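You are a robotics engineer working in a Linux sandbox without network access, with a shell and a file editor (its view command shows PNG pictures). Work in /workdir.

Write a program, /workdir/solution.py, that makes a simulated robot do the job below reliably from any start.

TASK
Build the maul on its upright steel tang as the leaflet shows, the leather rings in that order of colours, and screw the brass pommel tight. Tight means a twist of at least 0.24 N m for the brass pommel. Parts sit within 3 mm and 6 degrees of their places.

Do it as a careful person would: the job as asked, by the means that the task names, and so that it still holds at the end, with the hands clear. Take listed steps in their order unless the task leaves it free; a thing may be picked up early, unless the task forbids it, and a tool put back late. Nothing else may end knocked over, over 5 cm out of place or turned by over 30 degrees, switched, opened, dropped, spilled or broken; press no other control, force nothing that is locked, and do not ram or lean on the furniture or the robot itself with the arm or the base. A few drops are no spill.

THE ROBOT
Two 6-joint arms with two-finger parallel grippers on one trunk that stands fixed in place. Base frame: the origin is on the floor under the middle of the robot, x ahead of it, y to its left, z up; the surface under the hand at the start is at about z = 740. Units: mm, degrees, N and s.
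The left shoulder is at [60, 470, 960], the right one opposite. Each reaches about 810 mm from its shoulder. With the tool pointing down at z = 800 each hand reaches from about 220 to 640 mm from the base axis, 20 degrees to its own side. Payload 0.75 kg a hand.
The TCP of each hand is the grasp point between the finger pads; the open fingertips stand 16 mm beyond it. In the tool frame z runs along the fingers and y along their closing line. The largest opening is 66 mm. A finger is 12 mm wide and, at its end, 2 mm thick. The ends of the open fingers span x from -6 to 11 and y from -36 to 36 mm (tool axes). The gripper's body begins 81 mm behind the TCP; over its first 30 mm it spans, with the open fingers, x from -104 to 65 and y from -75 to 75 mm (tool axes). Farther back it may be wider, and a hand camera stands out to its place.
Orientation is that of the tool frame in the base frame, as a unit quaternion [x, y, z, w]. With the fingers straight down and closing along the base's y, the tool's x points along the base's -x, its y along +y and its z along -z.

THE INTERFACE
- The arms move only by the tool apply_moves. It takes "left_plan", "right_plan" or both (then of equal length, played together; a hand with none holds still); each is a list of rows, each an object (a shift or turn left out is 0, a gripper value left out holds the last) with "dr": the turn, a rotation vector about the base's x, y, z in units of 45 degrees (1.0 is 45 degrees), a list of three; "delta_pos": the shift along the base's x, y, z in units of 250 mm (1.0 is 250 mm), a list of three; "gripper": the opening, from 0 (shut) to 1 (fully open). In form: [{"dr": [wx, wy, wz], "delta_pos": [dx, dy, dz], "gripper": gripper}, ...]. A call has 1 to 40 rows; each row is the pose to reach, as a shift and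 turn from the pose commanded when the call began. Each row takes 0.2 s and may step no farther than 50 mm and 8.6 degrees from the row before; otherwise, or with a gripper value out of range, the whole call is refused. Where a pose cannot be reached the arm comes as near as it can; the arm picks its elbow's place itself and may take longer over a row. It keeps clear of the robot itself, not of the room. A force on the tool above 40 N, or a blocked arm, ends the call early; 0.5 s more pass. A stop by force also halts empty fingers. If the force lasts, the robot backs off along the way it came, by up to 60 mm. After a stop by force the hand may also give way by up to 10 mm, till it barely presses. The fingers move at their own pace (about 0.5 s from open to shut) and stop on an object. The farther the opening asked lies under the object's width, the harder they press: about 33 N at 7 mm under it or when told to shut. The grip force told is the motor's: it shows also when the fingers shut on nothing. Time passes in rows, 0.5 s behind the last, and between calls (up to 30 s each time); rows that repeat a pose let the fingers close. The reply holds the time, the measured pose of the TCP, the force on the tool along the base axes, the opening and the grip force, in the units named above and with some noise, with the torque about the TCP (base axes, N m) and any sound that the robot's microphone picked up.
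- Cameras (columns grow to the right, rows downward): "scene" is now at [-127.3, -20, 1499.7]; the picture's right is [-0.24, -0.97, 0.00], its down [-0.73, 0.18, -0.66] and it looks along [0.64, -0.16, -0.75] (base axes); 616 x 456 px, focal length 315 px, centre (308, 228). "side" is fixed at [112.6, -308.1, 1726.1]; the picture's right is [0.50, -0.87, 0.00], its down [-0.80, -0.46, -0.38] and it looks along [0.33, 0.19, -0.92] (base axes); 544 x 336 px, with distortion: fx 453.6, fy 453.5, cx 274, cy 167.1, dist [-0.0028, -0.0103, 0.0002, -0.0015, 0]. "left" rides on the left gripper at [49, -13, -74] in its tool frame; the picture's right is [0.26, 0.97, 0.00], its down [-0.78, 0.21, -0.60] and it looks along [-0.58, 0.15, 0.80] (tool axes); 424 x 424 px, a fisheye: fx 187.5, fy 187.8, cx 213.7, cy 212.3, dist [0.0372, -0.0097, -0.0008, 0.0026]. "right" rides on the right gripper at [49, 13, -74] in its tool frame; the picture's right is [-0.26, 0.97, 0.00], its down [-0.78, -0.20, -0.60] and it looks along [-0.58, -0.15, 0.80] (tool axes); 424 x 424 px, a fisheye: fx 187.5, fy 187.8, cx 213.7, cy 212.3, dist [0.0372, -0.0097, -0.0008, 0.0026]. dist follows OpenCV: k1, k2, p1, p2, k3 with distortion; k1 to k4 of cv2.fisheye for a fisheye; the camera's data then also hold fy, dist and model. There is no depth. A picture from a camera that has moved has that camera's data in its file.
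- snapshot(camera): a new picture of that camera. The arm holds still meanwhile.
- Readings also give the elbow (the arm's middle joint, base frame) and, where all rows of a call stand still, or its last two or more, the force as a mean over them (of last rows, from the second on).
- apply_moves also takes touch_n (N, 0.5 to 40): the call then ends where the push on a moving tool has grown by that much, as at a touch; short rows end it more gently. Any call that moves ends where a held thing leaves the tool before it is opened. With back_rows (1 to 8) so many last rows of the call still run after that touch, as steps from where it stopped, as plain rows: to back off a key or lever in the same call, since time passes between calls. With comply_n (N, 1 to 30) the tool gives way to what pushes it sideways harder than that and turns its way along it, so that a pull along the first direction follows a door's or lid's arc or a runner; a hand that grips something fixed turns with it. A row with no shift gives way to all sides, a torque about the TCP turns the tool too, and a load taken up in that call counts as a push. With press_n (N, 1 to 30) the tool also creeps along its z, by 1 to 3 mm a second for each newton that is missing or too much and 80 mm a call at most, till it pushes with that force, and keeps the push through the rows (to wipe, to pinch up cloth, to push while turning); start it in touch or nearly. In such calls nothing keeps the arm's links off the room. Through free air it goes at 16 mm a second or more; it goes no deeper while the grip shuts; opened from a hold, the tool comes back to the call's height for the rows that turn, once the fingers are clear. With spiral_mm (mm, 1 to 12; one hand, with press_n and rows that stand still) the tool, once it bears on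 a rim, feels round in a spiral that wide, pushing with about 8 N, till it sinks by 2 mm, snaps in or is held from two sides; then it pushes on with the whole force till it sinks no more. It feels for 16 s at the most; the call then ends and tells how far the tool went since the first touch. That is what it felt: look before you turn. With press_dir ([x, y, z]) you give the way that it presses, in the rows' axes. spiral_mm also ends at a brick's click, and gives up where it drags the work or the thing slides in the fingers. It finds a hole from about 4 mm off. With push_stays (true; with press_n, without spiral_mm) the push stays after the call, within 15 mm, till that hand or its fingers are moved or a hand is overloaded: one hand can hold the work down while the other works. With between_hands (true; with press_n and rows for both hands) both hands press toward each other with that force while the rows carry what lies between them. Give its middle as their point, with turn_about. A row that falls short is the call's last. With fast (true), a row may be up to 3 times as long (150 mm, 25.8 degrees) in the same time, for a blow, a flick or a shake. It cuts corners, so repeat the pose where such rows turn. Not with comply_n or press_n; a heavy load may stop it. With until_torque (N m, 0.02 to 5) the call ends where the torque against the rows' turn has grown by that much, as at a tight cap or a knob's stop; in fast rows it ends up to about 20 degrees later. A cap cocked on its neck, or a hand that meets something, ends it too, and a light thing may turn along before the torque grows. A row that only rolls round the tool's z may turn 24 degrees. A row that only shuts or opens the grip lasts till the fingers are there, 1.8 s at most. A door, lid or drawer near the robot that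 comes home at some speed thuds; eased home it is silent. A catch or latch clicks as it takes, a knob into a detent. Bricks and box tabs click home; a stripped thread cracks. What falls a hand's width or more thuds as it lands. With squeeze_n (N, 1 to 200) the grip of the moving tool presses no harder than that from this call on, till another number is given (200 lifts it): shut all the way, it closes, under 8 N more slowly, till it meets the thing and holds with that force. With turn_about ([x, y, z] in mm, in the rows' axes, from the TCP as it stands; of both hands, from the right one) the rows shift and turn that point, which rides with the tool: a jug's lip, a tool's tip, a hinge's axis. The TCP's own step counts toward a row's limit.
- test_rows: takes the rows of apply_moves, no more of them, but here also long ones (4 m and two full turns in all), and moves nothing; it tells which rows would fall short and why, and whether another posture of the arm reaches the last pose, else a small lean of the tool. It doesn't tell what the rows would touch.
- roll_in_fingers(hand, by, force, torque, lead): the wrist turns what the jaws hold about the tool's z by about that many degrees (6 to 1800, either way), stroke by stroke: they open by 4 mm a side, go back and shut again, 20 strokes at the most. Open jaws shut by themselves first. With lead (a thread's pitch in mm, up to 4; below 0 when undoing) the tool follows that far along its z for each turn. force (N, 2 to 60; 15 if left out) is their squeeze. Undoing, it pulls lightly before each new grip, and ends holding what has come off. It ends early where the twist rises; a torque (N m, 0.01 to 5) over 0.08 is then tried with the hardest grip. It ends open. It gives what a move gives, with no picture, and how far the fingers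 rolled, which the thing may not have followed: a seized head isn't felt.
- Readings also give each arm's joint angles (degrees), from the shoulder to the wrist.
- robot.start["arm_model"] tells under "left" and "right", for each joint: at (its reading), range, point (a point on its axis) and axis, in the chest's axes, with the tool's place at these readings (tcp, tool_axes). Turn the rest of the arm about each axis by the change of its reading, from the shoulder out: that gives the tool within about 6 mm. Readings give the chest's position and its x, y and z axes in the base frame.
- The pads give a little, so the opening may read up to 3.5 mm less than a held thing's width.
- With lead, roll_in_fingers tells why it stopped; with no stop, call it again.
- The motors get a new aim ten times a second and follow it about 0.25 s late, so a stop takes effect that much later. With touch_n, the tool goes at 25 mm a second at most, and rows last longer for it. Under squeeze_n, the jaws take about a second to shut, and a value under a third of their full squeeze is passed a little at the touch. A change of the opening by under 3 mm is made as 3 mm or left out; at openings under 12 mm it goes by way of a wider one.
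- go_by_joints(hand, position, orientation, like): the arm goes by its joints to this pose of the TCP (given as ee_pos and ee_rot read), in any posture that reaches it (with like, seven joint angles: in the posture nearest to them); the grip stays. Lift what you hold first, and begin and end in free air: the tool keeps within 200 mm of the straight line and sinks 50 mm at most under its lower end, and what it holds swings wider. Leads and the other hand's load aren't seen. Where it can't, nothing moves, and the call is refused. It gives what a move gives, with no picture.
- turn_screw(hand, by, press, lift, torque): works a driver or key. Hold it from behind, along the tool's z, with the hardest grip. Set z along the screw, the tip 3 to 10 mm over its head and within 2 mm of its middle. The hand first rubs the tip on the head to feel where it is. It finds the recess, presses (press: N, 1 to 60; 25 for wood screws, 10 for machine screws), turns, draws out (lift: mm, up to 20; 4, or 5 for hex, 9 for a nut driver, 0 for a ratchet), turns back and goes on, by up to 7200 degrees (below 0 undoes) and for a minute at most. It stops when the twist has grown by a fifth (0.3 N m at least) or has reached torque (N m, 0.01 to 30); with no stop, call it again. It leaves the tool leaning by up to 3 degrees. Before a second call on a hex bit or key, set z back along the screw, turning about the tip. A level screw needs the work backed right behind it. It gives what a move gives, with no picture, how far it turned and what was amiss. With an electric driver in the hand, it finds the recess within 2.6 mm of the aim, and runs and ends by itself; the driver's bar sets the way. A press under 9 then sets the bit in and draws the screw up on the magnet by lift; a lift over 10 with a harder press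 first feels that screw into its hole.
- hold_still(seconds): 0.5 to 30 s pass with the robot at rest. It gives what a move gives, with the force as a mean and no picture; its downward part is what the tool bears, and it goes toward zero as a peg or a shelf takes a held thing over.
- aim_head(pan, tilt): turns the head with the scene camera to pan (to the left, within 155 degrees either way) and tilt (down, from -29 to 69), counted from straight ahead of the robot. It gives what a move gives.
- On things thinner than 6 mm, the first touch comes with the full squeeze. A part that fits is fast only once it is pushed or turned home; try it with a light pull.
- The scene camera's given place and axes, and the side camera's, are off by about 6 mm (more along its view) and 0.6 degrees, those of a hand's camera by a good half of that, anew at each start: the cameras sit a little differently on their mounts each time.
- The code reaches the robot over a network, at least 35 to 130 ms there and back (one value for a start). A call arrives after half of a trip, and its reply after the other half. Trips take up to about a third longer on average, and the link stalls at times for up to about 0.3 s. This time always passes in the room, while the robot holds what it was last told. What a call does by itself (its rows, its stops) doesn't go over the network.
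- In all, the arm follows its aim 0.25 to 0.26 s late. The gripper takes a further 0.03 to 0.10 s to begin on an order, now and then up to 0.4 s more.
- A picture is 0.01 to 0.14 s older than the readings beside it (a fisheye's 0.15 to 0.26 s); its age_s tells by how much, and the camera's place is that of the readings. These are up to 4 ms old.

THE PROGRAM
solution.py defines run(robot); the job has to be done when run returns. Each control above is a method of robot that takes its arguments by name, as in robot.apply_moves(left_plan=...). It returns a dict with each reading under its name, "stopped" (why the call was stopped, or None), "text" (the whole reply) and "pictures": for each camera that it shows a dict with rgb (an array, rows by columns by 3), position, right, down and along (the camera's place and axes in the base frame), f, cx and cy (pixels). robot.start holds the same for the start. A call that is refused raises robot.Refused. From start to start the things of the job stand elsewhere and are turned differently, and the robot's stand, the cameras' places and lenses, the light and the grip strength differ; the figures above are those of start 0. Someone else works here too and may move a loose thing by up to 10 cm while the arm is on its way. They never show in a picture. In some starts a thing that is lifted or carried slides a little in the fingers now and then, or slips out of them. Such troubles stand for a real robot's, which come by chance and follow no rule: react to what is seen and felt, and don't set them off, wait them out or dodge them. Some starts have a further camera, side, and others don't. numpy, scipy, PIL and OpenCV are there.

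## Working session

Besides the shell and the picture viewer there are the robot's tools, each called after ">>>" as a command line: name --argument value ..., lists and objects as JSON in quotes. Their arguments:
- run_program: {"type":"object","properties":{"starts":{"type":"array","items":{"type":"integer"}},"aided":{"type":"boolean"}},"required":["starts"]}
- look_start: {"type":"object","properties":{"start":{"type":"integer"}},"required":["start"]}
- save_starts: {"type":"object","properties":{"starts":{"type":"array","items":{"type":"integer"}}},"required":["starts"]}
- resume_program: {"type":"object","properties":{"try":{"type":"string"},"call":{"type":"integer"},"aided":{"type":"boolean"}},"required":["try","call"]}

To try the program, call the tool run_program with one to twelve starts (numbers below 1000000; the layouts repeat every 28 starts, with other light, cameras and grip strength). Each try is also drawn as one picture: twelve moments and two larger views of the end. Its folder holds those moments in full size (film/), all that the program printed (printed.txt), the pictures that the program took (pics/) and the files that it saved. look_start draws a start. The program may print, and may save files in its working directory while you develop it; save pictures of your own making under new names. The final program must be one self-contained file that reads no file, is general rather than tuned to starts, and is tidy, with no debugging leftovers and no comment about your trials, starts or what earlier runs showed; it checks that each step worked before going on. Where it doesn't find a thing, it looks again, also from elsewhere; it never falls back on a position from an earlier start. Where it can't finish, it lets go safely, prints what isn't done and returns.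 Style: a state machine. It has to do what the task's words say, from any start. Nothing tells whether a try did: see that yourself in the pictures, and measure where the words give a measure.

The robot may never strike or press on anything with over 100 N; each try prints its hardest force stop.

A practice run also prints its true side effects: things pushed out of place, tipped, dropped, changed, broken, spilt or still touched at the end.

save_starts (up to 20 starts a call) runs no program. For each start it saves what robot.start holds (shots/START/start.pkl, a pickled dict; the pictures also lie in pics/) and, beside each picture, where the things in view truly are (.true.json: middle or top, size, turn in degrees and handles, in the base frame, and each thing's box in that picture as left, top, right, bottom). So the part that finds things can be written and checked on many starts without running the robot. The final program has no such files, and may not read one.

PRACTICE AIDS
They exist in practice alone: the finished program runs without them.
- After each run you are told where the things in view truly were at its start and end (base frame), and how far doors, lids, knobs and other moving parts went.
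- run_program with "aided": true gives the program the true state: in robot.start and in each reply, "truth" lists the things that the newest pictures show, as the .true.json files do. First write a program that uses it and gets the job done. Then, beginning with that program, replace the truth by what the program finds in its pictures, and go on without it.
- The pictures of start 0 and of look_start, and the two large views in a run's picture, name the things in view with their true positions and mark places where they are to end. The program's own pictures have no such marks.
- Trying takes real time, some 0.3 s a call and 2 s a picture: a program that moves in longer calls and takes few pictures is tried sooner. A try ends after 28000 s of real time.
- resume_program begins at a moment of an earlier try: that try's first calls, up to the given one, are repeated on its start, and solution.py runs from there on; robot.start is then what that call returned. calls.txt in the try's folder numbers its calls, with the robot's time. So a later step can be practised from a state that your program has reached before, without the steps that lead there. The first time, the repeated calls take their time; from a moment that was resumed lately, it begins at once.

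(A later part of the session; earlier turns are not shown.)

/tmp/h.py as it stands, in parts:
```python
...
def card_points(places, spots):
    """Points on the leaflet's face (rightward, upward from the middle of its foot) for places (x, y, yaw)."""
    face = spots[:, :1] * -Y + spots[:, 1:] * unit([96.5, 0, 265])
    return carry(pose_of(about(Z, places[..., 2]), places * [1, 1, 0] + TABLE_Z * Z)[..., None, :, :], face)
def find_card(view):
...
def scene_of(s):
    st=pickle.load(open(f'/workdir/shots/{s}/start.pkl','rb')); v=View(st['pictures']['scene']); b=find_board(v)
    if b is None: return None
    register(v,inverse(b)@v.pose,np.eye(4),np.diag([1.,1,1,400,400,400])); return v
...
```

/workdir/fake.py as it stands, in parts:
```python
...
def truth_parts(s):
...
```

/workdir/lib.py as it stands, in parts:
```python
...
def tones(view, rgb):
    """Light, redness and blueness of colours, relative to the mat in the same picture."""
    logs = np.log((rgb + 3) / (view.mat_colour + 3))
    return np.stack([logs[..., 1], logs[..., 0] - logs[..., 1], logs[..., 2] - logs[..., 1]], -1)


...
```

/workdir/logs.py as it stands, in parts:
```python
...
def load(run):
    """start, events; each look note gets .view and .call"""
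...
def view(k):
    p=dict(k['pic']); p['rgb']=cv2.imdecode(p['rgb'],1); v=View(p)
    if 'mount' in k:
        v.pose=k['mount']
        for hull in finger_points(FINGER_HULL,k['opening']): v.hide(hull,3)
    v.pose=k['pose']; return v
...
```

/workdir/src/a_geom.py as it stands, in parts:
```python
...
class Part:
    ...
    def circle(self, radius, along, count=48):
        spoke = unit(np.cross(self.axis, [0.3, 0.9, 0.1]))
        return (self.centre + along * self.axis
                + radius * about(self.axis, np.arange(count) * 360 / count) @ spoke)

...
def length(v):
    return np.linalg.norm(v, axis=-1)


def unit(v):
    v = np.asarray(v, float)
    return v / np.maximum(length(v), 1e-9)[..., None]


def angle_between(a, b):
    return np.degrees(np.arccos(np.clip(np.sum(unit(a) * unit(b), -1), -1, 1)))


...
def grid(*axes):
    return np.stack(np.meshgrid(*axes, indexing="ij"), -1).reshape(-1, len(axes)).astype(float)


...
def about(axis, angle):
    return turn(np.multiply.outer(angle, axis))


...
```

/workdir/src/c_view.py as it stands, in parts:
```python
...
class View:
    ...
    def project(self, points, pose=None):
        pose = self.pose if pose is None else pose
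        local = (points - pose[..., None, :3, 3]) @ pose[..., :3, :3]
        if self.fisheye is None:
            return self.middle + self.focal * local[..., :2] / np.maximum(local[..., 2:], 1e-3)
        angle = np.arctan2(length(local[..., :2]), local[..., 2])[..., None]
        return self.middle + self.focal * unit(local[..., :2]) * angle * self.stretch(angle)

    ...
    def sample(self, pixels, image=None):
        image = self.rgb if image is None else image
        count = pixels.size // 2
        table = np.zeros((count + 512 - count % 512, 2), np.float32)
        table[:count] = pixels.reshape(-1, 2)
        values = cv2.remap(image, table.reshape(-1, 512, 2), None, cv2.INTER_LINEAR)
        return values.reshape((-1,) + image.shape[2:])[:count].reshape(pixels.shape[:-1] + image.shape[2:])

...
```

View /workdir/v/a.png

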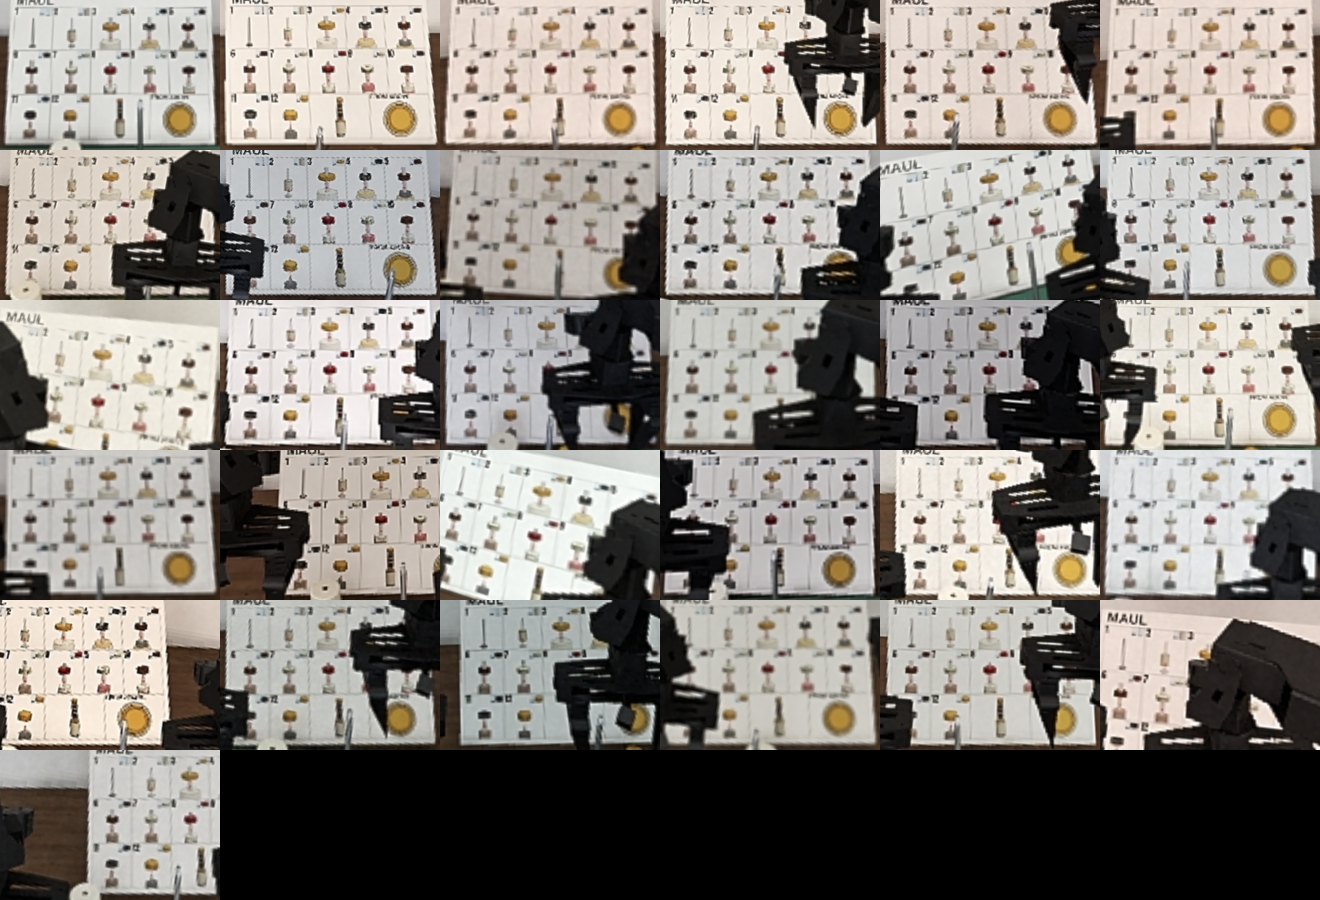

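View /workdir/v/b.png

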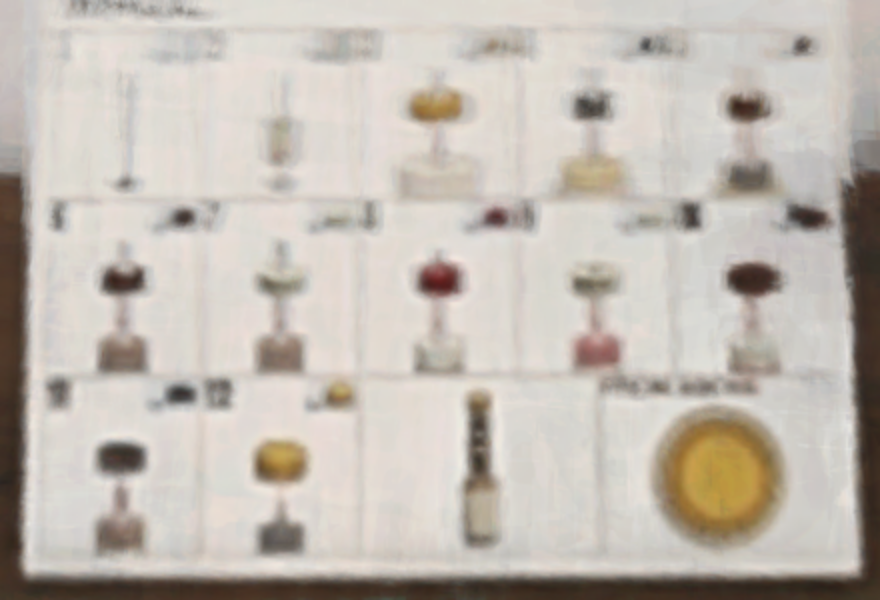

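```bash
cd /workdir; sed -i 's/unit(\[96.5, 0, 265\])/unit([134, 0, 265])/' /tmp/h.py; python3 /tmp/h.py >/dev/null; cat > /tmp/i.py <<'E'
import sys; sys.path.insert(0,'/tmp')
from h import *
V=[]
for run in ('008_start7','008_start0','011_start2'):
    st,ev=load(run); V+=[view(k) for t,n,k in ev if t=='scene']
V+=[scene_of(s) for s in (1,2,4,5,6,8,10,14,15,17,20,22,24,25)]
np.set_printoptions(precision=2)
for v in V:
    p,c=find_card(v); o=[]
    for n in range(3,11):
        mid=np.array([(n%5-2)*80.,230-87*(n//5)])
        sp=mid+grid(range(-14,15),range(-12,13)); rgb=v.sample(v.project(card_points(p,sp)))
        paper=np.median(v.sample(v.project(card_points(p,mid+grid([-28,-25,25,28],range(-20,20,4))))),0)
        ink=1-rgb/paper; k=np.argsort(-ink.sum(1))[:80]; ink=ink[k].mean(0)
        o.append('%2d %3d %3d (%2d)'%(100*ink[1],100*ink[0]/ink[1],100*ink[2]/ink[1],(sp[k].mean(0)-mid)[1]))
    print(' | '.join(o))
E
python3 /tmp/i.py
```

```text
77  99 101 ( 3) | 88  92 103 ( 2) | 85  94 102 ( 2) | 53  98 109 ( 0) | 88  73 100 ( 1) | 53  98 111 ( 1) | 88  93 102 ( 3) | 86  99 100 ( 2)
82  97 102 ( 6) | 84  88 104 ( 4) | 83  91 103 ( 3) | 64  94 109 ( 0) | 90  79 101 ( 2) | 68  96 109 ( 1) | 83  88 105 ( 4) | 81  97 102 ( 4)
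81  96 102 ( 3) | 86  89 105 ( 3) | 86  90 104 ( 3) | 50  94 113 ( 1) | 89  77 102 ( 3) | 53  94 113 ( 1) | 88  88 104 ( 4) | 83  96 103 ( 4)
82  96 102 ( 4) | 36  82 134 ( 0) | 86  88 104 ( 2) | 55  95 114 ( 1) | 93  75 101 ( 2) | 55  94 113 ( 2) | 95  96 100 ( 5) | 83  96 102 ( 5)
80  96 102 ( 3) | 87  89 104 ( 2) | 86  89 104 ( 3) | 53  94 114 ( 1) | 90  74 101 ( 2) | 53  95 114 ( 1) | 86  88 105 ( 4) | 88  98 101 (-8)
85 100  99 ( 3) | 88  93 101 ( 3) | 85  91 101 ( 2) | 64 100 105 ( 1) | 92  81  98 ( 1) | 59  99 106 ( 0) | 88  93 101 ( 2) | 98 100  97 (-1)
80  97 102 ( 0) | 83  92 104 (-4) | 80  92 103 ( 8) | 48  94 112 ( 3) | 86  78 101 ( 2) | 45  96 114 (-3) | 85  90 104 (-4) | 85  97 101 ( 9)
86  99 100 ( 6) | 92  92 102 ( 6) | 92  93 102 ( 1) | 56  99 108 ( 1) | 95  80  99 ( 3) | 60  99 110 ( 4) | 93  99  98 ( 3) | 87  99 100 ( 4)
87  98 100 ( 3) | 86  90 103 ( 3) | 83  92 102 ( 3) | 56  96 109 ( 0) | 87  72  99 ( 2) | 55  98 110 ( 1) | 83  89 103 ( 3) | 84  99 100 ( 5)
83  98 100 ( 5) | 87  89 103 ( 5) | 90  90 103 ( 1) | 56  96 111 ( 0) | 94  75  99 ( 2) | 55  96 110 ( 2) | 87  90 103 ( 5) | 88  97 100 ( 3)
79  97 102 ( 2) | 83  92 104 ( 0) | 57  85 115 ( 6) | 41  96 120 ( 0) | 87  75 101 ( 1) | 41  94 118 ( 0) | 81  86 105 ( 4) | 86  99 100 ( 6)
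82  97 100 ( 5) | 83  94 102 ( 4) | 83  93 102 ( 4) | 51  97 110 ( 2) | 88  82 100 ( 4) | 52  96 112 ( 2) | 89  92 102 ( 6) | 82  98 100 ( 4)
 4 101 106 (-3) |  0  78  79 ( 1) |  5  97 101 (-1) | 11 119 112 (10) | 65  81  98 (-5) | 22  81 150 ( 2) | 33 100 105 (-6) |  5 102 104 ( 0)
73  99 100 ( 2) | 80  92 101 ( 1) | 80  93 101 ( 2) | 41  99 111 ( 0) | 83  75  98 ( 1) | 38  99 111 ( 0) | 43 105  94 (-5) | 78  99  98 ( 3)
90  99 101 (-5) | 83  96 104 (-1) | 88  92 103 ( 1) | 56  97 110 ( 0) | 92  76  99 ( 2) | 49 105  96 ( 1) | 96  96  99 ( 7) | 88  99 100 (-3)
76  98 102 ( 4) | 81  92 104 ( 5) | 93  97 100 ( 3) | 46  96 114 ( 2) | 86  76 101 ( 4) | 46  96 114 ( 2) | 84  92 103 ( 5) | 68  96 105 ( 8)
80  97 102 ( 4) | -6 950 -319 ( 1) | 86  90 104 ( 1) | 51  95 115 ( 0) | 91  71 101 ( 1) | 87  96 103 (-2) | 91  83 102 ( 1) | 77  97 102 ( 2)
```

View /workdir/v/b.png

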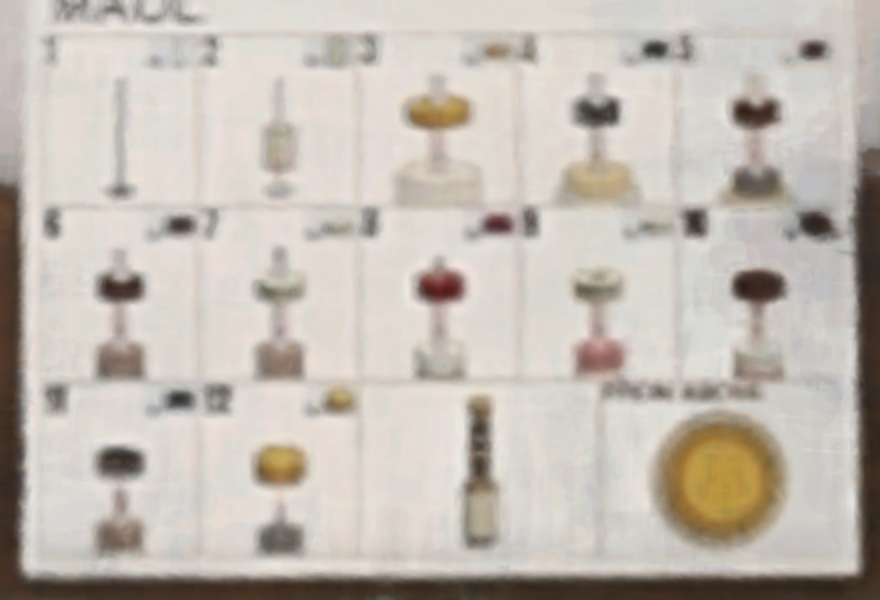

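```bash
cd /workdir; cat > /tmp/i.py <<'E'
import sys; sys.path.insert(0,'/tmp')
from h import *
V=[]
for run in ('008_start7','008_start0','011_start2'):
    st,ev=load(run); V+=[view(k) for t,n,k in ev if t=='scene']
V+=[scene_of(s) for s in (1,2,4,5,6,8,10,14,15,20,22,24,25)]
for v in V:
    p,c=find_card(v); o=[]
    for n in range(3,11):
        mid=np.array([(n%5-2)*79.5,233-87*(n//5)])
        patch=v.sample(v.project(card_points(p,mid+grid(range(-32,33),range(-12,13))))).reshape(65,25,3)
        paper=np.percentile(patch,75,axis=(0,1))
        ink=cv2.blur(patch,(9,17))[22:-22,4:-4].reshape(-1,3); ink=ink[ink.sum(1).argmin()]
        L=np.log((ink+3)/(paper+3))
        o.append('%5.2f %5.2f %5.2f'%(L[1],L[0]-L[1],L[2]-L[1]))
    print(' | '.join(o))
E
python3 /tmp/i.py
cat > /tmp/j.py <<'E'
import sys; sys.path.insert(0,'/tmp')
from h import *
import collections
D=collections.defaultdict(list)
def add(v,parts):
    for p in parts:
        d=length(p.centre-v.eye)
        if v.focal[0]/d<.45 or abs(p.axis[2])<.99: continue
        k=p.kind; top=p.circle(k.radius*.68,k.height/2,12); e=unit((v.eye-p.centre)*[1,1,0])
        side=p.centre+k.radius*about(Z,np.arange(-50,51,20))@e
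        for nm,P in (('top',top),('side',side)):
            if nm=='side' and (angle_between(v.eye-p.centre,Z)<40 or v.focal[0]/d<.9): continue
            px=v.project(P)
            if v.sample(px,v.free).min()<1: continue
            D[k.name,nm].append(np.median(tones(v,v.sample(px)),0))
for run in ('008_start7','008_start0','011_start2'):
    st,ev=load(run); tang,parts=fake.truth_parts(int(run.split('start')[1]))
    for v in [view(k) for t,n,k in ev if t=='look'][:(12 if '011' in run else 99)]: add(v,parts)
    if '011' in run:
        for i,(t,n,k) in enumerate(ev):
            if t=='pre':
                kind=[p.kind for p in parts if p.kind.name==k['kind']][0]
                for l in [e for e in ev[i-1:] if e[0]=='look'][:2]: add(view(l[2]),[Part(kind,k['centre'],Z)])
np.set_printoptions(precision=2)
for k in sorted(D): print(k,len(D[k]),*np.percentile(D[k],[8,50,92],axis=0).T)
E
python3 /tmp/j.py
```

```text
-1.15  0.01 -0.03 | -1.72  0.32 -0.15 | -1.49  0.17 -0.07 | -0.57  0.02 -0.10 | -1.79  0.85 -0.00 | -0.63  0.01 -0.11 | -1.78  0.29 -0.15 | -1.74  0.05 -0.03
-1.34  0.08 -0.07 | -1.57  0.40 -0.21 | -1.51  0.31 -0.15 | -0.68  0.06 -0.11 | -1.84  0.87 -0.07 | -0.68  0.05 -0.12 | -1.56  0.40 -0.23 | -1.19  0.05 -0.06
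-1.38  0.11 -0.08 | -1.57  0.33 -0.24 | -1.60  0.32 -0.19 | -0.57  0.05 -0.11 | -1.80  0.76 -0.12 | -0.59  0.05 -0.13 | -1.80  0.45 -0.27 | -1.50  0.11 -0.11
-1.48  0.12 -0.08 | -0.35  0.09 -0.14 | -1.71  0.42 -0.23 | -0.61  0.05 -0.14 | -2.09  1.08 -0.07 | -0.60  0.05 -0.14 | -2.27  0.17 -0.06 | -1.58  0.12 -0.08
-1.37  0.10 -0.07 | -1.70  0.38 -0.22 | -1.57  0.33 -0.20 | -0.60  0.05 -0.13 | -1.89  0.90 -0.09 | -0.60  0.04 -0.14 | -1.77  0.44 -0.29 | -1.87  0.07 -0.07
-1.28  0.00  0.02 | -1.77  0.33 -0.09 | -1.57  0.34 -0.09 | -0.65  0.01 -0.08 | -2.11  1.03  0.12 | -0.60  0.00 -0.08 | -1.79  0.39 -0.11 | -1.40 -0.04  0.12
-1.33  0.06 -0.07 | -1.42  0.21 -0.15 | -1.27  0.18 -0.10 | -0.54  0.03 -0.11 | -1.53  0.58 -0.05 | -0.50  0.03 -0.11 | -1.60  0.31 -0.17 | -1.53  0.09 -0.05
-1.63  0.02 -0.03 | -1.94  0.37 -0.19 | -2.01  0.39 -0.21 | -0.66  0.01 -0.10 | -2.26  1.04  0.04 | -0.68  0.01 -0.13 | -0.58  0.02 -0.01 | -1.79  0.04 -0.05
-1.58  0.08 -0.03 | -1.65  0.36 -0.17 | -1.46  0.23 -0.08 | -0.59  0.03 -0.09 | -1.73  0.90  0.03 | -0.60  0.01 -0.11 | -1.65  0.40 -0.17 | -1.52  0.03 -0.02
-1.51  0.07 -0.04 | -1.65  0.39 -0.17 | -1.87  0.44 -0.23 | -0.59  0.03 -0.12 | -2.18  1.17  0.03 | -0.57  0.03 -0.10 | -1.71  0.45 -0.22 | -1.77  0.09 -0.05
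-1.27  0.06 -0.07 | -1.42  0.31 -0.19 | -1.16  0.16 -0.13 | -0.40  0.02 -0.12 | -1.75  0.84 -0.07 | -0.41  0.03 -0.12 | -1.51  0.40 -0.23 | -1.87  0.01 -0.01
-1.42  0.06 -0.03 | -1.43  0.17 -0.09 | -1.41  0.18 -0.08 | -0.61  0.02 -0.09 | -1.63  0.53 -0.04 | -0.60  0.03 -0.12 | -1.80  0.31 -0.15 | -1.38  0.04 -0.03
-1.11  0.01 -0.01 | -1.34  0.20 -0.05 | -1.29  0.17 -0.06 | -0.43  0.01 -0.07 | -1.46  0.60  0.03 | -0.41  0.00 -0.07 | -0.34 -0.01  0.02 | -1.30  0.02  0.03
-2.23  0.01 -0.04 | -1.18  0.06  0.04 | -1.78  0.36 -0.17 | -0.62  0.03 -0.11 | -2.00  0.91  0.00 | -0.81 -0.03  0.08 | -3.27  0.20  0.06 | -1.94  0.02 -0.03
-1.20  0.04 -0.06 | -1.33  0.18 -0.13 | -2.42  0.17 -0.06 | -0.50  0.03 -0.10 | -1.57  0.64 -0.06 | -0.52  0.02 -0.11 | -1.44  0.22 -0.13 | -0.70 -0.02 -0.04
-1.31  0.09 -0.08 | -1.47  0.37 -0.24 | -1.70  0.40 -0.23 | -0.54  0.04 -0.14 | -1.94  1.03 -0.09 | -2.07  0.07 -0.01 | -1.25  0.12 -0.06 | -1.81  0.07 -0.06
('black ring', 'side') 6 [-2.42 -2.35 -1.73] [0.33 0.39 0.4 ] [-0.03  0.05  0.14]
('black ring', 'top') 41 [-1.21 -1.   -0.73] [0.37 0.42 0.48] [0.06 0.1  0.13]
('blue ring', 'top') 12 [-0.62 -0.54 -0.47] [0.04 0.07 0.14] [0.6  0.64 0.71]
('brown ring', 'side') 8 [-2.18 -2.03 -1.63] [1.01 1.15 1.29] [-0.45 -0.35 -0.22]
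('brown ring', 'top') 47 [-0.73 -0.58 -0.18] [0.7  0.85 0.96] [-0.25 -0.17  0.06]
('collar', 'side') 2 [-0.7  -0.62 -0.55] [0.34 0.39 0.44] [-1.45 -1.44 -1.42]
('collar', 'top') 16 [0.18 0.21 0.46] [0.62 0.69 0.71] [-0.88 -0.86 -0.7 ]
('green ring', 'top') 48 [-0.24 -0.17 -0.1 ] [-0.16 -0.11 -0.08] [-0.19 -0.16 -0.14]
('head', 'side') 4 [0.61 0.66 0.69] [0.4  0.41 0.42] [0.09 0.09 0.1 ]
('head', 'top') 43 [0.63 0.72 0.78] [0.36 0.41 0.44] [0.09 0.11 0.14]
('pommel', 'side') 2 [-0.55 -0.47 -0.39] [0.38 0.44 0.5 ] [-1.41 -1.38 -1.34]
('pommel', 'top') 18 [0.14 0.31 0.35] [0.5  0.54 0.68] [-0.67 -0.63 -0.4 ]
('red ring', 'side') 2 [-2.35 -2.34 -2.33] [2.23 2.29 2.36] [0.05 0.06 0.07]
('red ring', 'top') 31 [-1.12 -0.82 -0.73] [1.52 1.56 1.85] [0.12 0.15 0.18]
('white ring', 'side') 4 [-0.02  0.08  0.11] [0.45 0.46 0.47] [-0.    0.01  0.01]
('white ring', 'top') 33 [0.62 0.69 0.77] [0.39 0.42 0.45] [0.07 0.1  0.11]
```

```bash
cd /workdir; cat > /tmp/i.py <<'E'
import sys; sys.path.insert(0,'/tmp')
from h import *
for run in ('008_start7','008_start0','011_start2'):
  st,ev=load(run); p,c=find_card([view(k) for t,n,k in ev if t=='scene'][0]); L_=[view(k) for t,n,k in ev if t=='look'][:12]
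  for v in L_[4:6]+L_[10:12]:
    o=[]
    for n in range(3,11):
        mid=np.array([(n%5-2)*79.5,233-87*(n//5)])
        px=v.project(card_points(p,mid+grid(range(-32,33),range(-14,15))))
        if v.sample(px,v.free).mean()<.97: o.append(' '*17); continue
        patch=v.sample(px).reshape(65,29,3)
        paper=np.percentile(patch,75,axis=(0,1))
        ink=cv2.blur(patch,(9,17))[20:-20,4:-4].reshape(-1,3); ink=ink[ink.sum(1).argmin()]
        L=np.log((ink+3)/(paper+3))
        o.append('%5.2f %5.2f %5.2f'%(L[1],L[0]-L[1],L[2]-L[1]))
    print(' | '.join(o), '%.2f'%(v.focal[0]/length(v.eye-[240,0,890])))
E
python3 /tmp/i.py
```

```text
-1.40  0.05 -0.02 | -1.47  0.25 -0.13 |                   |                   |                   | -0.47  0.01 -0.13 | -1.59  0.29 -0.15 | -1.68  0.03 -0.00 0.34
-1.54  0.04 -0.04 | -1.70  0.36 -0.17 | -1.65  0.36 -0.16 | -0.61  0.02 -0.12 | -2.08  0.99  0.05 | -0.73  0.02 -0.13 | -1.17  0.15 -0.03 | -1.46  0.02 -0.03 0.39
-1.17  0.03 -0.02 |                   | -1.43  0.26 -0.13 | -0.48  0.01 -0.06 | -1.73  0.81  0.01 | -0.53  0.02 -0.10 |                   | -1.38  0.03 -0.03 0.34
-1.09  0.02 -0.02 |                   |                   | -0.66  0.01 -0.07 | -1.87  1.04  0.02 | -0.72  0.02 -0.12 | -1.71  0.40 -0.19 | -1.43  0.03 -0.03 0.40
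-0.64  0.02 -0.02 | -0.65  0.12 -0.07 |                   | -0.37  0.04 -0.09 | -1.07  0.49 -0.04 | -0.26  0.03 -0.07 | -0.84  0.17 -0.09 |                   0.34
-0.82  0.04 -0.03 | -0.81  0.15 -0.08 | -1.00  0.21 -0.09 | -0.34  0.02 -0.10 | -1.28  0.71 -0.01 | -0.31  0.02 -0.09 |                   | -1.03  0.04 -0.04 0.39
                  |                   | -1.08  0.26 -0.14 | -0.33  0.03 -0.09 |                   |                   |                   | -1.01  0.06 -0.06 0.34
                  |                   | -1.15  0.35 -0.18 | -0.48  0.03 -0.12 | -1.51  0.94 -0.03 | -0.28  0.03 -0.11 | -1.45  0.41 -0.20 | -1.24  0.05 -0.06 0.40
-1.10  0.07 -0.05 | -1.17  0.24 -0.12 |                   |                   | -1.52  0.71 -0.04 | -0.42  0.03 -0.11 | -1.40  0.32 -0.17 |                   0.34
-1.05  0.04 -0.05 | -1.24  0.26 -0.16 | -1.33  0.26 -0.13 | -0.43  0.03 -0.11 | -1.72  0.81 -0.03 | -0.47  0.03 -0.10 | -1.53  0.40 -0.18 | -1.35  0.06 -0.05 0.39
                  |                   | -1.39  0.30 -0.19 | -0.48  0.04 -0.12 | -1.70  0.88 -0.06 |                   |                   | -0.73  0.03 -0.02 0.35
                  |                   | -1.53  0.39 -0.24 | -0.57  0.04 -0.14 | -1.87  0.95 -0.04 | -0.42  0.03 -0.11 | -1.58  0.49 -0.27 | -0.50  0.01  0.00 0.39
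```

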